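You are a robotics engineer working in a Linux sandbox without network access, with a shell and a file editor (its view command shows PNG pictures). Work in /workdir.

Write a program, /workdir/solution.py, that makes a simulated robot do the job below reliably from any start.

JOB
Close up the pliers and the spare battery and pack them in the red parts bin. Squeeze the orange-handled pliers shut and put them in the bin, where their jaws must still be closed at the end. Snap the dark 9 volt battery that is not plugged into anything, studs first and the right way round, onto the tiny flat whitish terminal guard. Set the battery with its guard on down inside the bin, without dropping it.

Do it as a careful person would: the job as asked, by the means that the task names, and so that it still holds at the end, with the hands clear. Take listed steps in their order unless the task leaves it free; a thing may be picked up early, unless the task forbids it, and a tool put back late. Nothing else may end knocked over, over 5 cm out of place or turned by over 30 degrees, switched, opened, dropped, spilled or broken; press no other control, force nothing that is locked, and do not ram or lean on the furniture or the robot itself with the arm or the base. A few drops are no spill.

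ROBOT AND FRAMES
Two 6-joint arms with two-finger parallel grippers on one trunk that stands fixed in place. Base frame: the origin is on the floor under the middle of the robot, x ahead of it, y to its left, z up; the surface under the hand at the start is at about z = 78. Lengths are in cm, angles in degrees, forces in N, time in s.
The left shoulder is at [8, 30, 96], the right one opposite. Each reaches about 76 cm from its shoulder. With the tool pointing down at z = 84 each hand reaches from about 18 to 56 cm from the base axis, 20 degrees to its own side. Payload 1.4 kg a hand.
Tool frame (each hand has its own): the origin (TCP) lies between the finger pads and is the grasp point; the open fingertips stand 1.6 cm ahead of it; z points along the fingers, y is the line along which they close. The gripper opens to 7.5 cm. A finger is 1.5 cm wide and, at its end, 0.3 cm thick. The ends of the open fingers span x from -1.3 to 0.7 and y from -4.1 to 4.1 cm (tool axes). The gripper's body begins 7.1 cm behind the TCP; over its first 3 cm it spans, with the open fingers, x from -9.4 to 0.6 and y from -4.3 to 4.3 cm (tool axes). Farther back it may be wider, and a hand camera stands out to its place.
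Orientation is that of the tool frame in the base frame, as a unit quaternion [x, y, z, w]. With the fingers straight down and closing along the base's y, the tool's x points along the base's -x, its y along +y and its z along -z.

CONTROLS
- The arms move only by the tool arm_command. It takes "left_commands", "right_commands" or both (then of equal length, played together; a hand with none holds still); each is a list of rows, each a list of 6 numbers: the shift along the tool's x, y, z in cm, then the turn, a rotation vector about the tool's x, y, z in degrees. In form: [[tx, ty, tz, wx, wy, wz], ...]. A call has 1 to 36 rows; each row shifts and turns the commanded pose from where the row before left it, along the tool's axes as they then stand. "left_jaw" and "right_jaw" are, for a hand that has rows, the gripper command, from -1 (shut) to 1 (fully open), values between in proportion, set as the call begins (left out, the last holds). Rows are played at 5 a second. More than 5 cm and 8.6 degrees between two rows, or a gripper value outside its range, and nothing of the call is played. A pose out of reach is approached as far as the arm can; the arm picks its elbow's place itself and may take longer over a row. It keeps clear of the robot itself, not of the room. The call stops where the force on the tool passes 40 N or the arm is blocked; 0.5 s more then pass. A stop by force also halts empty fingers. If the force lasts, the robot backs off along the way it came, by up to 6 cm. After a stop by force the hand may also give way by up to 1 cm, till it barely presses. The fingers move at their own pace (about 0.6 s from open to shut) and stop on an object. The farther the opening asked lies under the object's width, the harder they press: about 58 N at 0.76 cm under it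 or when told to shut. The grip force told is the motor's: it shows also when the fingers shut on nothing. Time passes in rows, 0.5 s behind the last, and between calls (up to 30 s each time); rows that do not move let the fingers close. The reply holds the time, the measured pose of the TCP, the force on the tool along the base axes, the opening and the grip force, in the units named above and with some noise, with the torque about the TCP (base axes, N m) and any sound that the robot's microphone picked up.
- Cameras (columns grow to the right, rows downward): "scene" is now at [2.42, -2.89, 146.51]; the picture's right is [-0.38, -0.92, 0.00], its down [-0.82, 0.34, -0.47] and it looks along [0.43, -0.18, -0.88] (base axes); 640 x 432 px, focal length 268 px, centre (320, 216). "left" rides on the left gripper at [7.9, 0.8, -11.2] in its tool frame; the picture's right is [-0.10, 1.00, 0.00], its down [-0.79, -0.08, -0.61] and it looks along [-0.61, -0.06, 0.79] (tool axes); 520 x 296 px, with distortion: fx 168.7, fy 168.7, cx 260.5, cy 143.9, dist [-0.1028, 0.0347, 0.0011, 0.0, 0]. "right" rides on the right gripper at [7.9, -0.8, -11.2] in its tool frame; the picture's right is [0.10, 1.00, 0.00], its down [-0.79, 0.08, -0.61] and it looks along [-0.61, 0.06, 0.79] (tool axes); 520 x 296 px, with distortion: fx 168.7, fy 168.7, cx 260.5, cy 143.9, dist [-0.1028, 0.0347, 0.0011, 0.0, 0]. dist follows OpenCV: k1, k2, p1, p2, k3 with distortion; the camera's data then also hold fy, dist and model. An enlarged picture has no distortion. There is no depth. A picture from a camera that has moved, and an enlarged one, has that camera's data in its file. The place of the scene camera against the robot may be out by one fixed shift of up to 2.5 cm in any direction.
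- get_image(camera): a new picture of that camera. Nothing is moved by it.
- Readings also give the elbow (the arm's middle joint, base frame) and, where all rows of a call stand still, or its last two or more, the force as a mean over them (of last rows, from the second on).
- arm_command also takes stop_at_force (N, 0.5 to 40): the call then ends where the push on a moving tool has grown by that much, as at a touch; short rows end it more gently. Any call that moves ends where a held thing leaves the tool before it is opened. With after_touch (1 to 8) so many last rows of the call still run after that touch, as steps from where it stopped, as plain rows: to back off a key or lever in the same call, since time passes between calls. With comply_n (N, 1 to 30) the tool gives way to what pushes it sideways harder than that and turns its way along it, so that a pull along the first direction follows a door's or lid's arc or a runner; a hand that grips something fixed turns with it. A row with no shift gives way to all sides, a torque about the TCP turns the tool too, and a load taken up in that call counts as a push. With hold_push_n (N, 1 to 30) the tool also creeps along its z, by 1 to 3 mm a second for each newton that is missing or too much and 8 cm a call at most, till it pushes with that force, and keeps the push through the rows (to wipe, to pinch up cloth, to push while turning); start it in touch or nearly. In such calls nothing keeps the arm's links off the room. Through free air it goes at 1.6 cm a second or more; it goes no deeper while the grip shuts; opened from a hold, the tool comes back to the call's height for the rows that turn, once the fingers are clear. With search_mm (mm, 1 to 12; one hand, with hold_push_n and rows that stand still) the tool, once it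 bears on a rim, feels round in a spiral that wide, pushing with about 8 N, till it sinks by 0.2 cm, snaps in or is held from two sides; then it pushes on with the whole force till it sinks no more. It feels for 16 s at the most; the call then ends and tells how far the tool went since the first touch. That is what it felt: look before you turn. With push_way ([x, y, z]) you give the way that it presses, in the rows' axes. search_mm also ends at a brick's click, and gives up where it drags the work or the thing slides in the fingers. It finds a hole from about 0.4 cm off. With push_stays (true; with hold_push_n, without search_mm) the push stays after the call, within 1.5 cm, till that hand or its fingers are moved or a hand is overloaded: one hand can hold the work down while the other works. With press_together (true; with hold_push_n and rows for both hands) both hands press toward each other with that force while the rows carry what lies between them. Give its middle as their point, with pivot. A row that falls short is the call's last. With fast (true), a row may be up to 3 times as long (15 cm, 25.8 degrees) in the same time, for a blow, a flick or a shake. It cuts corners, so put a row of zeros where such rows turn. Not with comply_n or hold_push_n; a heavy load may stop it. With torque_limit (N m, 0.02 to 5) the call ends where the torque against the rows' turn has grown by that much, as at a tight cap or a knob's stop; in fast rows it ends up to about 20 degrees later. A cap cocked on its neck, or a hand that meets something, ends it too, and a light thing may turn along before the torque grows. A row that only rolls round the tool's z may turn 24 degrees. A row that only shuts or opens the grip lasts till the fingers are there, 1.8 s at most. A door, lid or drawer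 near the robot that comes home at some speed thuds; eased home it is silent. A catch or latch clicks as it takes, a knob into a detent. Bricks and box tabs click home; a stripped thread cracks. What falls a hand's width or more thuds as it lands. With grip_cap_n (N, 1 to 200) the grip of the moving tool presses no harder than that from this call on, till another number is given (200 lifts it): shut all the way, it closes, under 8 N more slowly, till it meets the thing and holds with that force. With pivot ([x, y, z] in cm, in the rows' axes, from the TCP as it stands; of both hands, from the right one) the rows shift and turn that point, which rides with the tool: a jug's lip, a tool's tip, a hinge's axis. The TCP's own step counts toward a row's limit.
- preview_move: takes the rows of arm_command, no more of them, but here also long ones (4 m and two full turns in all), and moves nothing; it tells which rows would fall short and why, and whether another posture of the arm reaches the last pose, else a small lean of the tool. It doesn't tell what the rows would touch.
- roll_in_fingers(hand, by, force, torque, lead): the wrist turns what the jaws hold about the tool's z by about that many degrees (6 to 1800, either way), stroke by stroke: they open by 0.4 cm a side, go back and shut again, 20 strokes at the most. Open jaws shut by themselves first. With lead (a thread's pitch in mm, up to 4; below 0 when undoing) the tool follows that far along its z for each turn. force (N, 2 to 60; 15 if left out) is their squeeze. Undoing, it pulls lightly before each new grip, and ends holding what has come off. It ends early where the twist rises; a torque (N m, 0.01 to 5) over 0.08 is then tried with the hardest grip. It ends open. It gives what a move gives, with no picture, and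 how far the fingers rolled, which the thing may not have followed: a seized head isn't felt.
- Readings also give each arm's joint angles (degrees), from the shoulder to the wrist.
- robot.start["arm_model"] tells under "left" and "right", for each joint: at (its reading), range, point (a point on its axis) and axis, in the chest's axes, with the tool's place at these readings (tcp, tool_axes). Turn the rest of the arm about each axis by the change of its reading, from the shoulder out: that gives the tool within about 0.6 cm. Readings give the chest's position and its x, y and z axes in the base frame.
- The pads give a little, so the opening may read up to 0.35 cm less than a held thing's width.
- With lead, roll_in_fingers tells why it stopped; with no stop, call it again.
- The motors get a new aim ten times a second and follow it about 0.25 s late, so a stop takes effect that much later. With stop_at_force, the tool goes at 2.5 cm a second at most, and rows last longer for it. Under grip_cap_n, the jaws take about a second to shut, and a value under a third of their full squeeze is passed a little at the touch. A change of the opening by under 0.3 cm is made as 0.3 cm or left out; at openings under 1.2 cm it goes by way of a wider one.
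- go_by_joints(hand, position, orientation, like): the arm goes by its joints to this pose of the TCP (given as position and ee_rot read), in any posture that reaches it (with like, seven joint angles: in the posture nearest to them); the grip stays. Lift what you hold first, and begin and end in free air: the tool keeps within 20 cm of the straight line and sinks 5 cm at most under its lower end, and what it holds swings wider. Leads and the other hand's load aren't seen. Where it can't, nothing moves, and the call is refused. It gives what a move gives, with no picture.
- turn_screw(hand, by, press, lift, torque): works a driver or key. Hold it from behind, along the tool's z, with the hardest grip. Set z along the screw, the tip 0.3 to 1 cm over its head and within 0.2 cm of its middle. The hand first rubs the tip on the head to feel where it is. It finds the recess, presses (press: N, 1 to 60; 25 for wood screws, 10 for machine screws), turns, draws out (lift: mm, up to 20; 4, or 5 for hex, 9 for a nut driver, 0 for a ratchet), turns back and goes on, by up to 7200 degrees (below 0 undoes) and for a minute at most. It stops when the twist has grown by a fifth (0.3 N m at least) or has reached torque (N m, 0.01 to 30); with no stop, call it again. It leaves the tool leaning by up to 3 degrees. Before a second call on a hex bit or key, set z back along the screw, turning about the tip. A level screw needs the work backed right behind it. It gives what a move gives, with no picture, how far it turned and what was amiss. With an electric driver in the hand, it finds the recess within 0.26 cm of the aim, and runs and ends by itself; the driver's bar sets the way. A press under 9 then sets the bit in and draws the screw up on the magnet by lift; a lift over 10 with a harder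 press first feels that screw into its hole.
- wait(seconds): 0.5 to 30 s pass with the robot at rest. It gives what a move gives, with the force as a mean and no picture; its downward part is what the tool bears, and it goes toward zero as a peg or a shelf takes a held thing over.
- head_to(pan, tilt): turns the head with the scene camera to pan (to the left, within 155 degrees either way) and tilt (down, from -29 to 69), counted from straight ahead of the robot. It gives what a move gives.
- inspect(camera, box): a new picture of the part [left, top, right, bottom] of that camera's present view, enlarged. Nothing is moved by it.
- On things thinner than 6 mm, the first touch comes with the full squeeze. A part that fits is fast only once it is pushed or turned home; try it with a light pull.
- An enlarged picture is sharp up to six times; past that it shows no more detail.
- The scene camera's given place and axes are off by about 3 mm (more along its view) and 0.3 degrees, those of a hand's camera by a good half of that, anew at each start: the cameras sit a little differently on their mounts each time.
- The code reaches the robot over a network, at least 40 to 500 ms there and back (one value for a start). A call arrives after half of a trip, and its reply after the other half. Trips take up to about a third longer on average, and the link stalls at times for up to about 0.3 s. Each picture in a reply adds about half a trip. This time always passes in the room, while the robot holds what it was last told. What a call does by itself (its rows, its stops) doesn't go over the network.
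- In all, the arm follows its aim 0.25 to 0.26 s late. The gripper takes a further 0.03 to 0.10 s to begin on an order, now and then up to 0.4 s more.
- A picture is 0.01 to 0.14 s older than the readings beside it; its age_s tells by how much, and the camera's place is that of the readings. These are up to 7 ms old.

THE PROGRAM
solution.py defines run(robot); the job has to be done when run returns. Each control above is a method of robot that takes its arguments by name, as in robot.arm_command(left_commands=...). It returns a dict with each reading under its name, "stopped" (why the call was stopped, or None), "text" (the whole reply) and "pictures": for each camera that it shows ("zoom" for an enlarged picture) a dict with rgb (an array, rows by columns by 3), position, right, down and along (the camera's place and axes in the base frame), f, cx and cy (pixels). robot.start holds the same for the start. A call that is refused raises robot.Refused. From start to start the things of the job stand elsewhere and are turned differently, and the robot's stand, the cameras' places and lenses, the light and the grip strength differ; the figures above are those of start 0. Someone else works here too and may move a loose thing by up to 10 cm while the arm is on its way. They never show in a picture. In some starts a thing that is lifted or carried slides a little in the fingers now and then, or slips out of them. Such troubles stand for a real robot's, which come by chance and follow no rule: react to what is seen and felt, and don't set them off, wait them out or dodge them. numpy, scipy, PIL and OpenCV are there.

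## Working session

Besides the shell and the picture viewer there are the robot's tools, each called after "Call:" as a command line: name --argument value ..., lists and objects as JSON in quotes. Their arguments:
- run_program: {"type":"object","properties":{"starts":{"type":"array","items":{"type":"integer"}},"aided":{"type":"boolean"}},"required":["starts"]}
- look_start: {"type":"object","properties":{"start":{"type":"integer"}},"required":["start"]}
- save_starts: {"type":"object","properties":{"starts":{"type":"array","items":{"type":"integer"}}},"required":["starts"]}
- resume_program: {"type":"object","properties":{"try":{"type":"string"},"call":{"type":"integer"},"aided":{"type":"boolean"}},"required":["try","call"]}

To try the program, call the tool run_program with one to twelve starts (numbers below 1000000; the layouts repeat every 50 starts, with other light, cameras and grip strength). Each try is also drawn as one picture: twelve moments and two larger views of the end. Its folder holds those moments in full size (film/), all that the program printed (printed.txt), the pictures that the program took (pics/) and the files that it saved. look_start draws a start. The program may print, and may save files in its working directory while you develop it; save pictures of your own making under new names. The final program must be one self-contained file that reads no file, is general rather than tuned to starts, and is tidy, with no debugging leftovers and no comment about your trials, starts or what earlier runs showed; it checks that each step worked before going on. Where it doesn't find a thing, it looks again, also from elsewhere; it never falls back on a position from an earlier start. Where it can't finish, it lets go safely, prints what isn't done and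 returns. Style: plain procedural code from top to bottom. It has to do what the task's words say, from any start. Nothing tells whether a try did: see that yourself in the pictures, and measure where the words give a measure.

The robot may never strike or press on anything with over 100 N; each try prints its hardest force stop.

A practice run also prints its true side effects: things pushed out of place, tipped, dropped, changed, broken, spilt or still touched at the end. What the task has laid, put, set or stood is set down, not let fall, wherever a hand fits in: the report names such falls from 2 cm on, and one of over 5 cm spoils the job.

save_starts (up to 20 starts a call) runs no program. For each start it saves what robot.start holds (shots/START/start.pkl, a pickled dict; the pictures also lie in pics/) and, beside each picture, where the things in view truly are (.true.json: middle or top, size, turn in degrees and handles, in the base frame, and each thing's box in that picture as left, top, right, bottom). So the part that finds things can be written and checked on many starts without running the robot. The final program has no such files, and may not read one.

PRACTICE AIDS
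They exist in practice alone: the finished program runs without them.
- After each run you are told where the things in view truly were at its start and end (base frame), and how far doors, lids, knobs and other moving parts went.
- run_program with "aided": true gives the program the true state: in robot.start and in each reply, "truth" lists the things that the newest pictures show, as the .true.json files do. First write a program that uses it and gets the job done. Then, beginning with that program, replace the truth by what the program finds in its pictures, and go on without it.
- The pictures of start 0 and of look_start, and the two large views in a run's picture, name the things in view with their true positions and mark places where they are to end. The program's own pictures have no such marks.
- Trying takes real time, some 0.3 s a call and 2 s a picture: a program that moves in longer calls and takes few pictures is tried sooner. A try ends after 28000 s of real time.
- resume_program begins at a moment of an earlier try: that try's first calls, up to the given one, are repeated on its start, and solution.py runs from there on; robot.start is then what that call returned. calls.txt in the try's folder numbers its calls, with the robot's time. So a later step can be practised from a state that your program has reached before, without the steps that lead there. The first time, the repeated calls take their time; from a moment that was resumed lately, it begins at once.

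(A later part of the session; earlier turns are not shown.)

```bash
cd /workdir && cat src/a_shapes.py src/b_plan.py
```

```text
"""Squeezes the pliers shut and packs them in the red bin, then snaps the spare battery onto its guard and packs it too.

Poses are 4 x 4 matrices in cm. The things are found by fitting their outlines to the pictures. The hands do not lie
quite where their readings say, so before each close move a hand's own camera is used to set its readings right.
"""
import functools
import itertools

import cv2
import numpy as np
from numpy.linalg import inv, norm
from scipy.spatial import ConvexHull
from scipy.spatial.transform import Rotation

TABLE = 78.0
FULL_GAP = 7.5
SIDE = {"left": 1, "right": -1}

link = {}       # the robot and its newest readings
cameras = {}    # for each camera: its whole view; for a hand's camera, as seen from the tool
error = {}      # for each hand: the shift and turn from its reading to where it is seen to be
wanted = {}     # for each hand: the reading that it was last sent to
aim = {}        # for each hand: the pose that its motors are told, which its soft joints stay short of
things = {}     # for each thing: its pose
state = {}      # what else is known of the things
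held = {}       # the thing that is carried: its name, the hand, its pose in the tool frame, the fingers' gap and more
dice = np.random.default_rng(0)


class Trouble(Exception):
    """A step did not work."""


# ---------------------------------------------------------------- poses

def turn(axes, degrees):
    return Rotation.from_euler(axes, degrees, degrees=True).as_matrix()


def rotation(vector):
    return Rotation.from_rotvec(vector, degrees=True).as_matrix()


def rotation_vector(axes):
    return Rotation.from_matrix(axes).as_rotvec(degrees=True)


def frame(place=(0, 0, 0), axes=np.eye(3)):
    place, axes = np.asarray(place, float), np.asarray(axes)
    pose = np.zeros(np.broadcast_shapes(place.shape[:-1], axes.shape[:-2]) + (4, 4))
    pose[..., :3, :3], pose[..., :3, 3], pose[..., 3, 3] = axes, place, 1
    return pose


def apply(pose, points):
    points = np.asarray(points, float)
    if points.ndim == 1:
        return pose[..., :3, :3] @ points + pose[..., :3, 3]
    return points @ np.swapaxes(pose[..., :3, :3], -1, -2) + pose[..., None, :3, 3]


def moved(pose, shift):
    return frame(pose[..., :3, 3] + shift, pose[..., :3, :3])


def raised(pose, height):
    return moved(pose, np.multiply.outer(height, (0, 0, 1)))


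def turned(pose, axes, about):
    return frame(about - axes @ about, axes) @ pose


def squared(pose, way, about):
    """The pose, turned till the nearest of its axes lies along the way."""
    shares = way @ pose[:3, :3]
    nearest = abs(shares).argmax()
    return turned(pose, Rotation.align_vectors(way, pose[:3, nearest] * np.sign(shares[nearest]))[0].as_matrix(), about)


def difference(pose, other):
    """The shift and the rotation vector that lead from one pose to the other."""
    return other[..., :3, 3] - pose[..., :3, 3], rotation_vector(other[..., :3, :3] @ inv(pose[..., :3, :3]))


def between(pose, other, share):
    shift, angle = difference(pose, other)
    return frame(pose[:3, 3] + np.multiply.outer(share, shift), rotation(np.multiply.outer(share, angle)) @ pose[:3, :3])


def pointing(yaw, pitch=0.0):
    """Tool axes with the fingers down, the hand's camera looking toward yaw, the fingers swung that way by pitch."""
    return turn("z", yaw) @ np.diag([-1.0, 1, -1]) @ turn("y", -pitch)


# ---------------------------------------------------------------- shapes

GREYER, DARKER, BRIGHTER = (-0.5, -0.5, 1), (-0.33, -0.33, -0.33), (0.33, 0.33, 0.33)
GREY, RED, CASE, GRIP, GRIP_ON_RED, LABEL, CREASE = range(7)    # kinds of edge; the last two lie inside a thing's outline
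CUES = {GREY: [GREYER], RED: [(1, -1.6, 0.3)], CASE: [GREYER, DARKER], GRIP: [(0.26, -1.3, 1.04), (0.09, 0, -0.09)],
        GRIP_ON_RED: [GREYER, (-0.4, 2, -1.6)], LABEL: [DARKER], CREASE: [GREYER, BRIGHTER]}    # mixes of colour that show them
CIRCLE = [(np.cos(a), np.sin(a)) for a in np.arange(16) * np.pi / 8]
BIN_FLOOR = 0.4
GUARD_TOP = 0.4
STUDS_MEET = 0.6        # the battery's height over the table when its studs bear on the guard's
PLIERS_OPEN = 30
FLANKS = 4              # degrees by which the outer flanks of the shut handles run askew to the jaws


def block(xs, ys, zs):
    return np.array(list(itertools.product(xs, ys, zs)), float)


def rounded_block(xs, ys, zs, radius):
    corners = block(xs, ys, zs)
    signs = np.sign(corners - corners.mean(0))
    ways = block((0, 1), (0, 1), (0, 1))[1:]
    ways /= norm(ways, axis=1)[:, None]
    return (corners[:, None] + signs[:, None] * (ways - 1) * radius).reshape(-1, 3)


def disc(x, y, radius, zs):
    return np.array([(x + radius * c, y + radius * s, z) for c, s in CIRCLE for z in zs])


def piece(corners, cue=None, spacing=0.5):
    """A convex piece. Each point along its edges comes with the edge's way and the normals of the two faces there."""
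    hull = ConvexHull(corners)
    normals, edges = hull.equations[:, :3], []
    for k, face in enumerate(hull.simplices):
        for i, other in enumerate(hull.neighbors[k]):
            if k < other and normals[k] @ normals[other] < 0.9999:
                a, b = corners[np.delete(face, i)]
                count = round(norm(b - a) / spacing)
                edges += [(a + (b - a) * (j + 0.5) / count, (b - a) / norm(b - a), normals[k], normals[other]) for j in range(count)]
    return {"corners": corners[hull.vertices], "planes": np.unique(hull.equations.round(5), axis=0),
            "edges": np.reshape(edges, (-1, 4, 3)), "cue": cue}


def shape(pieces, spacing=1.0):
    """A body made of convex pieces, with points spread over it about that far apart."""
    points = np.vstack([part["corners"] for part in pieces] + [part["edges"][:, 0] for part in pieces])
    outermost = (points @ block(*[(-1, 0, 1)] * 3).T).argmax(0)
    points = points[np.union1d(outermost, np.unique(np.round(points / spacing * 2), axis=0, return_index=True)[1])]
    drawn = [part for part in pieces if part["cue"] is not None] or pieces
    return {"pieces": pieces, "points": points, "middle": (points.min(0) + points.max(0)) / 2, "size": norm(np.ptp(points, axis=0)),
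            "edges": np.vstack([part["edges"] for part in drawn]),
            "cues": np.concatenate([[part["cue"]] * len(part["edges"]) for part in drawn])}


@functools.cache
def pliers_shape(opening, face):
    """Origin under the pivot, x toward the jaws. The curved handle lies toward +y, or with face -1 toward -y."""
    curved = [(-0.6, 1.3, 2.5), (-1.7, 0.35, 3.35), (-2.8, 0.35, 3.42), (-4.6, 1.2, 3.48), (-7, 1.52, 3.92), (-10, 1.72, 4.18),
              (-12, 1.75, 3.92), (-13.3, 1.65, 3.5), (-14.05, 1.9, 3.0), (-14.35, 2.3, 2.55)]
    straight = [(-1.6, 1.1, 2.3), (-2, 0.65, 2.9), (-3.2, 0.27, 3.24), (-5.3, 0.58, 2.67), (-11.5, 0.27, 2.6), (-13.5, 0.42, 2.44),
                (-14.7, 0.65, 2.2), (-15.2, 1.0, 1.85), (-15.4, 1.3, 1.55)]
    jaw = np.array([(x, y, z) for x, y in [(0.5, -1.55), (2, -1.5), (4, -1.15), (5.95, -0.5), (5.95, 0), (0.5, 0)] for z in (0.45, 1.35)])
    pieces = [piece(disc(0, 0, 1.25, (0.3, 1.5)))]
    for sections, side in ((curved, face), (straight, -face)):
        rings = [[(x, (inner + outer + (outer - inner) * c) / 2, 0.9 + min(0.4 * (outer - inner), 0.9) * s) for c, s in CIRCLE]
                 for x, inner, outer in sections]
        half = [(np.array(a + b), GRIP) for a, b in zip(rings, rings[1:])] + [(jaw, GREY), (block((-1.7, 0.2), (0, 1.6), (0.6, 1.2)), None)]
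        pieces += [piece(corners * [1, side, 1] @ turn("z", side * opening / 2), cue, 0.4) for corners, cue in half]
    return shape(pieces, 2.0)


@functools.cache
def bin_shape():
    """Origin under the middle, the low front wall toward -y. The pieces: back, sides, front, floor and two front posts."""
    pieces = []
    for xs, ys, height in (((-1, 1), (0.96, 1), 12.5), ((-1, -0.96), (-1, 1), 12.5), ((0.96, 1), (-1, 1), 12.5), ((-1, 1), (-1, -0.97), 6.8),
                           ((-1, 1), (-1, 1), BIN_FLOOR), ((-1, -0.83), (-1, -0.97), 12.5), ((0.83, 1), (-1, -0.97), 12.5)):
        corners = block(xs, ys, (0, height))
        corners[:, :2] *= [7.0, 11.3] + corners[:, 2:] * 0.036
        pieces.append(piece(corners, RED, 0.4))
    return shape(pieces)


def guard_plate(top):
    return piece(rounded_block((-1.51, 1.51), (-1.01, 1.01), (top - GUARD_TOP, top), 0.04), GREY, 0.08)


@functools.cache
def guard_shape():
    """Origin under the middle, the ring toward +x and the small stud toward -x."""
    top = piece(block((-1.49, 1.49), (-0.99, 0.99), (GUARD_TOP - 0.02, GUARD_TOP - 0.01)), CREASE, 0.11)
    return shape([guard_plate(GUARD_TOP), top, piece(block((-1, 1), (-0.35, 0.35), (0.3, 0.6)))])


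@functools.cache
def battery_shape(guarded):
    """Origin between the ends of the studs, the small one toward +x; the labels' dark parts end short of that end."""
    case = piece(rounded_block((-1.3, 1.3), (-0.85, 0.85), (0.25, 4.65), 0.1), CASE, 0.1)
    labels = piece(block((-1.1, 1.1), (-0.85, 0.85), (1.44, 4.5)), LABEL, 0.1)
    labels["edges"] = labels["edges"][(labels["edges"][:, 0, 2] < 1.45) & (abs(labels["edges"][:, 1, 0]) > 0.9)]
    return shape([case, labels, piece(block((-1, 0.9), (-0.35, 0.35), (0, 0.3)))] + [guard_plate(0)] * guarded)


def shape_of(name):
    if name == "pliers":
        return pliers_shape(state["opening"], state["face"])
    if name == "battery":
        return battery_shape(state["guarded"])
    return bin_shape() if name == "bin" else guard_shape()


def hand_shape(hand, gap):
    return gripper_shape(SIDE[hand], round(gap * 5) / 5)


@functools.cache
def gripper_shape(side, gap):
    """In the tool frame: the fingers, the gripper's body, the wrist, the camera and its stalk."""
    tip = block((-0.8, 0.6), (0, 0.3), (1.6,))
    middle = np.array([(0.7, 0, -1.5), (-3.4, 0, -1.5), (-3.4, 0.6, -1.5), (0.7, 0.9, -1.5)])
    root = block((-9.5, 0.8), (0, 2.3), (-5.3, -7.1))
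    parts = [(np.vstack(pair) + [0, gap / 2, 0]) * [1, way, 1] for pair in ((tip, middle), (middle, root)) for way in (1, -1)]
    parts += [block((-9.6, 0.8), (-4.3, 4.3), (-8.5, -5.8)), block((-9.4, -7), (-1.5, 1.5), (-11.3, -8.5)),
              disc(-4.4, 0, 3, (-8.5, -21))[np.arange(32) % 4 < 2],
              block((-1.1, 1.1), (-1.1, 1.1), (-1.1, 1.1)) @ turn("y", 38) + [8.7, 0.85 * side, -12.0],
              np.vstack([block((x,), (y - 0.4, y + 0.4), (-12.3, -11.4)) for x, y in ((-1.5, 0), (7.5, 0.8 * side))])]
    return shape([piece(corners, spacing=1.0) for corners in parts])


def middle_of(name, pose):
    return apply(pose, shape_of(name)["middle"])


def lowest(poses, points):
    return (poses[..., 2, :3] @ points.T).min(-1) + poses[..., 2, 3]


def resting(name, poses, floor=TABLE):
    return raised(poses, floor - lowest(poses, shape_of(name)["points"]))


def in_bin(name, pose):
    return name != "bin" and "bin" in things and (abs(apply(inv(things["bin"]), middle_of(name, pose))[:2]) < (7, 11.3)).all()


def is_packed(name):
    return name in things and name not in (held.get("name"), state["dropped"]) and in_bin(name, things[name])


def has_fallen(name):
    """Whether the thing lies on its side, or lay so when it was picked up."""
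    return held["fallen"] if held.get("name") == name else bool(things[name][2, 2] < 0.7)


def levelled(name, pose):
    """The nearest pose in which the thing rests on one of its sides."""
    return resting(name, squared(pose, (0, 0, 1), middle_of(name, pose)), TABLE + BIN_FLOOR * in_bin(name, pose))


# ---------------------------------------------------------------- the arms

UPPER_ARM, FOREARM, ELBOW_STRAIGHT, WRIST, HAND, OFFSET = 26.4, 25.23, 13.76, 7.4, 16.63, 4.4
LEAST_BEND = 14     # degrees; a straighter arm cannot be steered finely
TRUNK = 12          # cm ahead of the shoulders that the wrist has to stay
LEVEL_TOOL = np.array([[0, 0, 1.0], [0, 1, 0], [-1, 0, 0]])


def shoulder(hand):
    return np.array([6.0, 30 * SIDE[hand], 96])


def as_seen(hand, pose):
    shift, axes = error[hand]
    return frame(pose[..., :3, 3] + shift, axes @ pose[..., :3, :3])


def as_read(hand, pose):
    shift, axes = error[hand]
    return frame(pose[..., :3, 3] - shift, axes.T @ pose[..., :3, :3])


def reading(hand):
    return frame(link[hand + "_position"], Rotation.from_quat(link[hand + "_ee_rot"]).as_matrix())


def tool(hand):
    return as_seen(hand, reading(hand))


def gap_of(hand):
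    return link[hand + "_finger_gap"]


def joints(hand, poses):
    """The six joint angles that come nearest to tool poses, and how many degrees they keep from the arm's limits."""
    poses = as_read(hand, poses.reshape(-1, 4, 4))
    wrist = apply(poses, (-OFFSET, 0, -HAND)) - shoulder(hand)
    swing = np.degrees(np.arctan2(wrist[:, 1], wrist[:, 0]))
    axes = turn("z", -swing[:, None]) @ poses[:, :3, :3]
    dip, slant = np.arctan2(-axes[:, 2, 2], axes[:, 0, 2]), np.arcsin(np.clip(axes[:, 1, 2], -1, 1))
    out = np.hypot(wrist[:, 0], wrist[:, 1]) - 2 - WRIST * np.cos(dip)
    up = wrist[:, 2] + WRIST * np.sin(dip)
    span = np.hypot(out, up)
    bend = np.arccos(np.clip((span ** 2 - UPPER_ARM ** 2 - FOREARM ** 2) / (2 * UPPER_ARM * FOREARM), -1, np.cos(np.radians(LEAST_BEND))))
    lean = 90 - np.degrees(np.arctan2(up, out) + np.arctan2(FOREARM * np.sin(bend), UPPER_ARM + FOREARM * np.cos(bend)))
    elbow = np.degrees(bend) + ELBOW_STRAIGHT
    dip, slant = np.degrees(dip), np.degrees(slant)
    rest = np.swapaxes(turn("YZ", np.c_[dip, slant]) @ LEVEL_TOOL, 1, 2) @ axes
    q = np.c_[swing, lean, elbow, dip - lean - elbow + 90, slant, np.degrees(np.arctan2(rest[:, 1, 0], rest[:, 0, 0]))]
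    slack = [(UPPER_ARM + FOREARM - span - 0.2) * 5, (wrist[:, 0] - TRUNK) * 4, lean + 40, 165 - elbow,
             88 - abs(q[:, 3]), 80 - abs(slant), 118 - abs(q[:, 5])]
    return q, np.min(slack, axis=0)


def tool_poses(hand, q):
    """The tool poses for rows of joint angles."""
    swing, lean, elbow, flex, slant, roll = q.reshape(-1, 6).T
    dip = lean + elbow - 90 + flex
    falls = np.radians([lean - 90, lean + elbow - 90 - ELBOW_STRAIGHT, dip])
    lengths = np.array([UPPER_ARM, FOREARM, WRIST])
    out, up = 2 + lengths @ np.cos(falls), -lengths @ np.sin(falls)
    wrist = shoulder(hand) + np.c_[out * np.cos(np.radians(swing)), out * np.sin(np.radians(swing)), up]
    axes = turn("ZYZ", np.c_[swing, dip, slant]) @ LEVEL_TOOL @ turn("z", roll[:, None])
    return as_seen(hand, frame(wrist + axes @ [OFFSET, 0, HAND], axes))


def parked(hand):
    """Out of the head's view and the other arm's way, with the hand's camera toward the middle of the table."""
    return as_seen(hand, frame((36, 38 * SIDE[hand], 99), pointing(-45 * SIDE[hand], 35)))


def other_hand(hand):
    return "left" if hand == "right" else "right"


# ---------------------------------------------------------------- room to move

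AMPLE = 3.0         # cm of room that are as good as any more
HOVER = 4.0         # cm above its goal from which a hand goes straight down
PLAY_TO_GRIP, PLAY_TO_LEAVE = 1.6, 0.7      # cm by which the fingers stand wider than the thing
BIN_WALLS = np.array([      # the low corner, the high corner and the way out
    ((-7.5, -11.75, 0), (-6.9, 11.75, 12.5), (-1, 0, 0)), ((6.9, -11.75, 0), (7.5, 11.75, 12.5), (1, 0, 0)),
    ((-7.5, 11.3, 0), (7.5, 11.75, 12.5), (0, 1, 0)), ((-7.5, 10.4, 10.5), (7.5, 11.75, 12.5), (0, 0, 0)),
    ((-7.5, -11.75, 0), (7.5, -10.75, 6.9), (0, -1, 0)),
    ((-7.5, -11.75, 0), (-6.1, -11.1, 12.5), (0, 0, 0)), ((6.1, -11.75, 0), (7.5, -11.1, 12.5), (0, 0, 0))])


def boxes_of(name, pose, bulk):
    """Boxes (pose, low corner, high corner) that enclose a thing; the bin's walls are bulked outward, or below 0 inward."""
    if name == "bin":
        return [(pose, np.minimum(low, low + bulk * out), np.maximum(high, high + bulk * out)) for low, high, out in BIN_WALLS]
    if name == "pliers":
        boxes = []
        for side, length, width in ((state["face"], 14.4, 4.2), (-state["face"], 15.4, 3.0)):
            half = pose @ frame(axes=turn("z", -side * state["opening"] / 2))
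            for corners in (block((-length, -0.5), (0, side * width), (0, 1.8)), block((-0.5, 6), (0, -side * 1.6), (0, 1.4))):
                boxes.append((half, corners.min(0), corners.max(0)))
        return boxes
    return [(pose, shape_of(name)["points"].min(0), shape_of(name)["points"].max(0))]


def obstacles(hand, *left_out, bulk=0):
    boxes = [box for name, pose in things.items() if name not in left_out for box in boxes_of(name, pose, bulk)]
    return boxes + [(parked(other_hand(hand)), (-13, -8, -35), (12, 8, 3))]


def distance(poses, points, boxes):
    """For each pose, how near the points that ride with it come to the boxes."""
    poses = poses.reshape(-1, 4, 4)
    near = np.full(len(poses), 2 * AMPLE)
    points = np.vstack([points.T, np.ones(len(points))]).astype("f4")
    bounds = block(*zip(points[:3].min(1), points[:3].max(1)))
    for pose, low, high in boxes:
        local = inv(moved(pose, pose[:3, :3] @ np.add(low, high) / 2)) @ poses
        half = (np.subtract(high, low) / 2).astype("f4")
        around = apply(local, bounds)
        close = np.flatnonzero((np.maximum(around.min(1), -around.max(1)) - half).max(1) < near)
        for some in np.array_split(close, len(close) // 100 + 1):
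            out = abs(local[some, :3].astype("f4") @ points) - half[:, None]
            gaps = np.sqrt((np.maximum(out, 0) ** 2).sum(1)) + np.minimum(out.max(1), 0)
            near[some] = np.minimum(near[some], gaps.min(1))
    return near


def slack_as_room(slack):
    return (slack - 1) / 4


def room_to_work(hand, poses, gap, boxes, seeing):
    """The room that the hand has at these poses and above them; only its fingertips may come near the table.

    Where it has to see what it does, the line from its camera to its fingertips needs room too.
    """
    points = hand_shape(hand, gap)["points"]
    poses = np.concatenate([poses, raised(poses, HOVER / 2)])
    room = np.minimum(lowest(poses, points[points[:, 2] < -3]) - TABLE, slack_as_room(joints(hand, poses)[1]))
    room[room > -2] = np.minimum(room[room > -2], distance(poses[room > -2], points, boxes))
    if seeing:
        room[room > -2] = np.minimum(room[room > -2], 2 * distance(poses[room > -2], np.linspace((8, 0, -11), (0, 0, 1), 25), boxes))
    return np.minimum(room.reshape(2, -1).min(0), AMPLE)


def room_to_pass(hand, poses):
    """The room that the hand and its load have at these poses."""
    points = hand_shape(hand, gap_of(hand))["points"]
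    if held.get("hand") == hand:
        points = np.vstack([points, apply(held["pose"], shape_of(held["name"])["points"])])
    return np.minimum(distance(poses, points, obstacles(hand, held.get("name"))), lowest(poses, points) - TABLE + 0.5)


def route(hand, goal):
    """A way for the hand: even moves of the joints through two turning points, which are shifted till there is room."""
    ends = np.array([tool(hand), goal])
    first, last = joints(hand, ends)[0]
    stations = np.r_[np.linspace(0, 1, 8, endpoint=False), np.linspace(1, 2, 14, endpoint=False), np.linspace(2, 3, 9)]
    tries = np.zeros((32, 2, 6))
    tries[:, :, 2] = list(itertools.product((0, 4, 8, 12), repeat=2)) * 2
    outward = ends[:, :3, 3] - shoulder(hand)
    tries[16:, :, 3:] = np.cross(outward / norm(outward, axis=1)[:, None], (0, 0, 1.5)) * tries[16:, :, 2:3]
    for spread in np.geomspace(3, 0.4, 14):
        offsets = tries.reshape(-1, 6)
        around = np.tile(ends, (len(tries), 1, 1))
        q, slack = joints(hand, frame(around[:, :3, 3] + offsets[:, :3], rotation(offsets[:, 3:]) @ around[:, :3, :3]))
        corners = np.concatenate([np.tile(first, (len(tries), 1, 1)), q.reshape(-1, 2, 6), np.tile(last, (len(tries), 1, 1))], 1)
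        poses = tool_poses(hand, blend(stations) @ corners)
        room = np.c_[room_to_pass(hand, poses).reshape(len(tries), -1), slack_as_room(slack).reshape(-1, 2)]
        tight = np.exp(-2 * np.maximum(room, 0)) - 4 * np.minimum(room, 0)
        cost = tight[:, 1:].max(1) + 3 * tight.mean(1) + 0.001 * norm(tries * [1, 1, 1, 0.4, 0.4, 0.4], axis=2).sum(1)
        best = cost.argmin()
        way, least = corners[best], room[best, 2:].min()
        if least > AMPLE - 0.5:
            break
        changes = dice.normal(size=tries.shape) * (dice.random(tries.shape) < 0.3) * [1, 1, 1, 3, 3, 2] * spread
        tries = tries[best] + changes * (np.arange(len(tries)) > 0)[:, None, None]
    return tool_poses(hand, blend(np.linspace(0, 3, 601)) @ way), least


def blend(stations):
    return np.maximum(1 - abs(stations[:, None] - np.arange(4)), 0)


# ---------------------------------------------------------------- where to grip and where to put

def grips_of(name):
    """Ways to grip a thing: the hand, the tool's pose in the thing's frame, the width between the fingers and a dislike.

    After repeated trouble the dislikes are shuffled somewhat, so that other grips get their turn.
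    """
    side, pitches = np.eye(3), range(-20, 51, 10)
    if name == "jaws":
        holds = [((ahead, 0, 0.9), 0.8, yaw, 4.2, (4.2 - ahead) / 4) for ahead in (4.2, 3.2) for yaw in (0, 180)]
    elif name == "pliers":
        holds = [((-4, 0.1 * state["face"], 0.9), 0.9, yaw - FLANKS * state["face"], 6.5, 0) for yaw in (0, 180)]
        holds += [((0.8, 0, 0.9), 0.8, yaw, 3.1, 1.5) for yaw in (0, 180) if state["troubles"] > 1]
    elif name == "guard":
        holds = [((0, 0, 0.2), 1.4, yaw + skew, 2 + yaw % 180 / 90 + abs(skew) / 20, abs(skew) / 60)
                 for yaw in range(0, 360, 90) for skew in (-20, 0, 20)]
    else:
        heights, pitches = (3.85,), (-40, *pitches, 60)
        if has_fallen(name):
            heights, side = (3.85, 2.3, 1.2), Rotation.align_vectors(levelled(name, things[name])[2, :3].round(), (0, 0, 1))[0].as_matrix()
        widths = {yaw: abs(side @ pointing(yaw)[:, 1]) @ (2.6, 1.7, 4.65 + GUARD_TOP * state["guarded"]) for yaw in range(0, 360, 90)}
        holds = [((0, 0, height), 0.85, yaw, width, (3.85 - height) / 8)
                 for height in heights for yaw, width in widths.items() if (width > 4) == (height == 2.3)]
    whims, doubt = np.random.default_rng(state["troubles"]), 0.15 * max(state["troubles"] - 1, 0)
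    return [(hand, frame(point, side @ pointing(yaw, pitch)) @ frame((0.1, 0, -depth)), width,
             dislike + abs(pitch - 15) / 200 + doubt * whims.random())
            for hand in SIDE for point, depth, yaw, width, dislike in holds for pitch in pitches]


def present_grip():
    return [(held["hand"], inv(held["pose"]), held["gap"], 0)] if held else []


def on_floor(poses, floor=TABLE):
    """The tool poses, raised where the fingertips would lie under the floor."""
    return raised(poses, np.maximum(floor - lowest(poses, block((-0.8, 0.6), (0,), (1.6,))), 0))


def rooms(name, poses, grips, onto=None, play=PLAY_TO_GRIP):
    """The room for each grip (rows) with the thing at each of the poses (columns), and the fingers open by so much more.

    The bin's walls count as thick on their far side, or a slim part of the hand would seem to reach through them.
    To set it onto another thing, the camera must see past it and the wrist must stand over it, which limits the pitch.
    A narrow grip is a last resort for that, since the camera cannot tell how the row of studs tilts in it.
    """
    boxes = {hand: obstacles(hand, name, onto, bulk=3 if in_bin(name, poses[0]) else -3) for hand in {grip[0] for grip in grips}}
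    room = np.array([room_to_work(hand, on_floor(poses @ grip), min(width + play, FULL_GAP), boxes[hand], onto or play == PLAY_TO_GRIP)
                     for hand, grip, width, _ in grips])
    pitches = np.degrees(np.arcsin([[-grip[1][2, 0]] for grip in grips]))
    most = np.minimum((16 - abs(pitches - 17)) / 3, [[AMPLE if grip[2] > 2 else 0.3] for grip in grips])
    return np.minimum(room, most) if onto else room


def goals_in_bin(name):
    """For each grip the best pose that is found for the thing on the bin's floor, and what the pose itself is worth.

    The pliers point toward the arm that will bring the battery, since there is room for that beside their jaws.
    """
    body, boxes, goals = shape_of(name), obstacles("left", name), []
    draws = np.random.default_rng(state["troubles"])
    spread, steepest = ((2, 0.1, 6, 15, 2), 33) if name == "pliers" else ((3, 5, 60, 6, 6), 13)
    ways = (np.sign(things["bin"][0, 0] * (things["bin"][1, 3] - 6)) * 90,) if name == "pliers" else (-90, 90)
    for grip in grips_of(name) + present_grip():
        tries = draws.normal(size=(120, 5)) * spread + np.outer(draws.choice(ways, 120), (0, 0, 1, 0, 0))
        for shrink in np.geomspace(0.6, 0.1, 9):
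            poses = frame(np.clip(tries[:, :3], (-5, -9, 0), (5, 9, 0)), turn("ZXY", tries[:, 2:])) @ frame(-body["middle"])
            poses = resting(name, things["bin"] @ poses, TABLE + BIN_FLOOR)
            tilt = norm(tries[:, 3:], axis=1)
            own = enough(distance(poses, body["points"], boxes) + 0.3) - 0.3 * (tilt / steepest) ** 2 - np.maximum(tilt - steepest, 0)
            worth = own + enough(rooms(name, poses, [grip], play=PLAY_TO_LEAVE)[0])
            best = np.argsort(-worth)[:4]
            if worth[best[0]] < -60 * shrink:
                break
            tries = np.vstack([tries[best], np.repeat(tries[best], 12, axis=0) + draws.normal(size=(48, 5)) * spread * shrink])
        goals.append((poses[best[0]], own[best[0]]))
    return [np.array(column) for column in zip(*goals)]


def free_around(points):
    """How much free table there is around the places under the points."""
    cells = np.clip(np.round((points[..., :2] - GRID[0, 0, :2]) * 4).astype(int), 0, np.array(GRID.shape[:2]) - 1)
    return state["free"][cells[..., 0], cells[..., 1]]


def goals_on_table(name, as_it_lies=False):
    """Poses for the thing on free table, upright or also on the side on which it lies, and what they are worth."""
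    places = GRID[::12, ::12][state["free"][::12, ::12] > 3.5]
    places = places[norm(places[:, :2] - (38, 0), axis=1).argsort()[:80]]
    sides = [np.eye(3)] + [levelled(name, things[name])[:3, :3]] * as_it_lies
    turns = frame(axes=[turn("z", yaw) @ side for side in sides for yaw in range(0, 360, 30)]) @ frame(-shape_of(name)["middle"])
    poses = resting(name, (frame(places)[:, None] @ turns).reshape(-1, 4, 4))
    poses = poses[free_around(apply(poses, shape_of(name)["points"])).min(1) > 1]
    poses = poses[distance(poses, shape_of(name)["points"], obstacles("left", name)) > 2]
    return poses, -norm(middle_of(name, poses) - middle_of(name, things[name]), axis=1) / 200


def ease_of_snapping(poses):
    """What poses of the guard are worth for the battery to be set onto it, at best with the grip that picks it up.

    An arm with a well bent elbow lands the battery more exactly than a stretched one.
    """
    grips, seats = present_grip() if held.get("name") == "battery" else grips_of("battery"), raised(poses, STUDS_MEET)
    here = AMPLE if held.get("name") == "battery" else rooms("battery", things["battery"][None], grips)
    there = rooms("battery", seats, grips, "guard", PLAY_TO_LEAVE)
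    elbows = np.array([joints(hand, seats @ grip)[0][:, 2] for hand, grip, _, _ in grips])
    return (enough(there) + np.maximum(enough(here), -0.6) - np.maximum(75 - elbows, 0) / 100).max(0)


def goals_for_guard(name):
    poses, nearness = goals_on_table(name)
    return poses, nearness + 2 * ease_of_snapping(poses) - np.maximum(6 - free_around(poses[:, :3, 3]), 0) / 20


def goals_on_guard(_):
    return raised(things["guard"], STUDS_MEET)[None], np.zeros(1)


def choose(name, goals, onto=None):
    """The hand, grip, width and pose for the next move of a thing toward one of the goals, and whether that ends there.

    Where no grip has room both here and at a goal, the move ends on the table, where the thing can be gripped anew.
    """
    poses, own = goals
    grips = grips_of(name)
    now = present_grip() or grips
    dislikes, dislike_now = (np.array([grip[3:] for grip in some]) for some in (grips, now))
    here = np.full((1, 1), AMPLE) if held else rooms(name, things[name][None], grips)
    there = rooms(name, poses, now, onto, PLAY_TO_LEAVE)
    worth = enough(here) + enough(there) + own - dislike_now
    grip, goal = np.unravel_index(worth.argmax(), worth.shape)
    best, least, move = worth[grip, goal], min(here[grip, 0], there[grip, goal]), (*now[grip][:3], poses[goal], True)
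    stops, nearness = goals_on_table(name, as_it_lies=has_fallen(name))
    if least < 1.5 and len(stops):
        at_stop = rooms(name, stops, grips)
        at_goal = rooms(name, poses, grips, onto, PLAY_TO_LEAVE) if held else there
        onward = (enough(at_stop) + (enough(at_goal) + own).max(1)[:, None] - dislikes).max(0)
        worth = enough(here) + enough(rooms(name, stops, now) if held else at_stop) - dislike_now + onward + nearness - (0.6 if held else 0.25)
        grip, stop = np.unravel_index(worth.argmax(), worth.shape)
        if worth[grip, stop] > best:
            best, move = worth[grip, stop], (*now[grip][:3], stops[stop], False)
    if best < enough(-0.4):
        raise Trouble(f"no hand has room to move the {name}")
    return move


def enough(room):
    """What so much room is worth: the first centimetre counts most."""
    return -1.5 * np.exp(-np.maximum(room, 0)) + 9 * np.minimum(room, 0)
```

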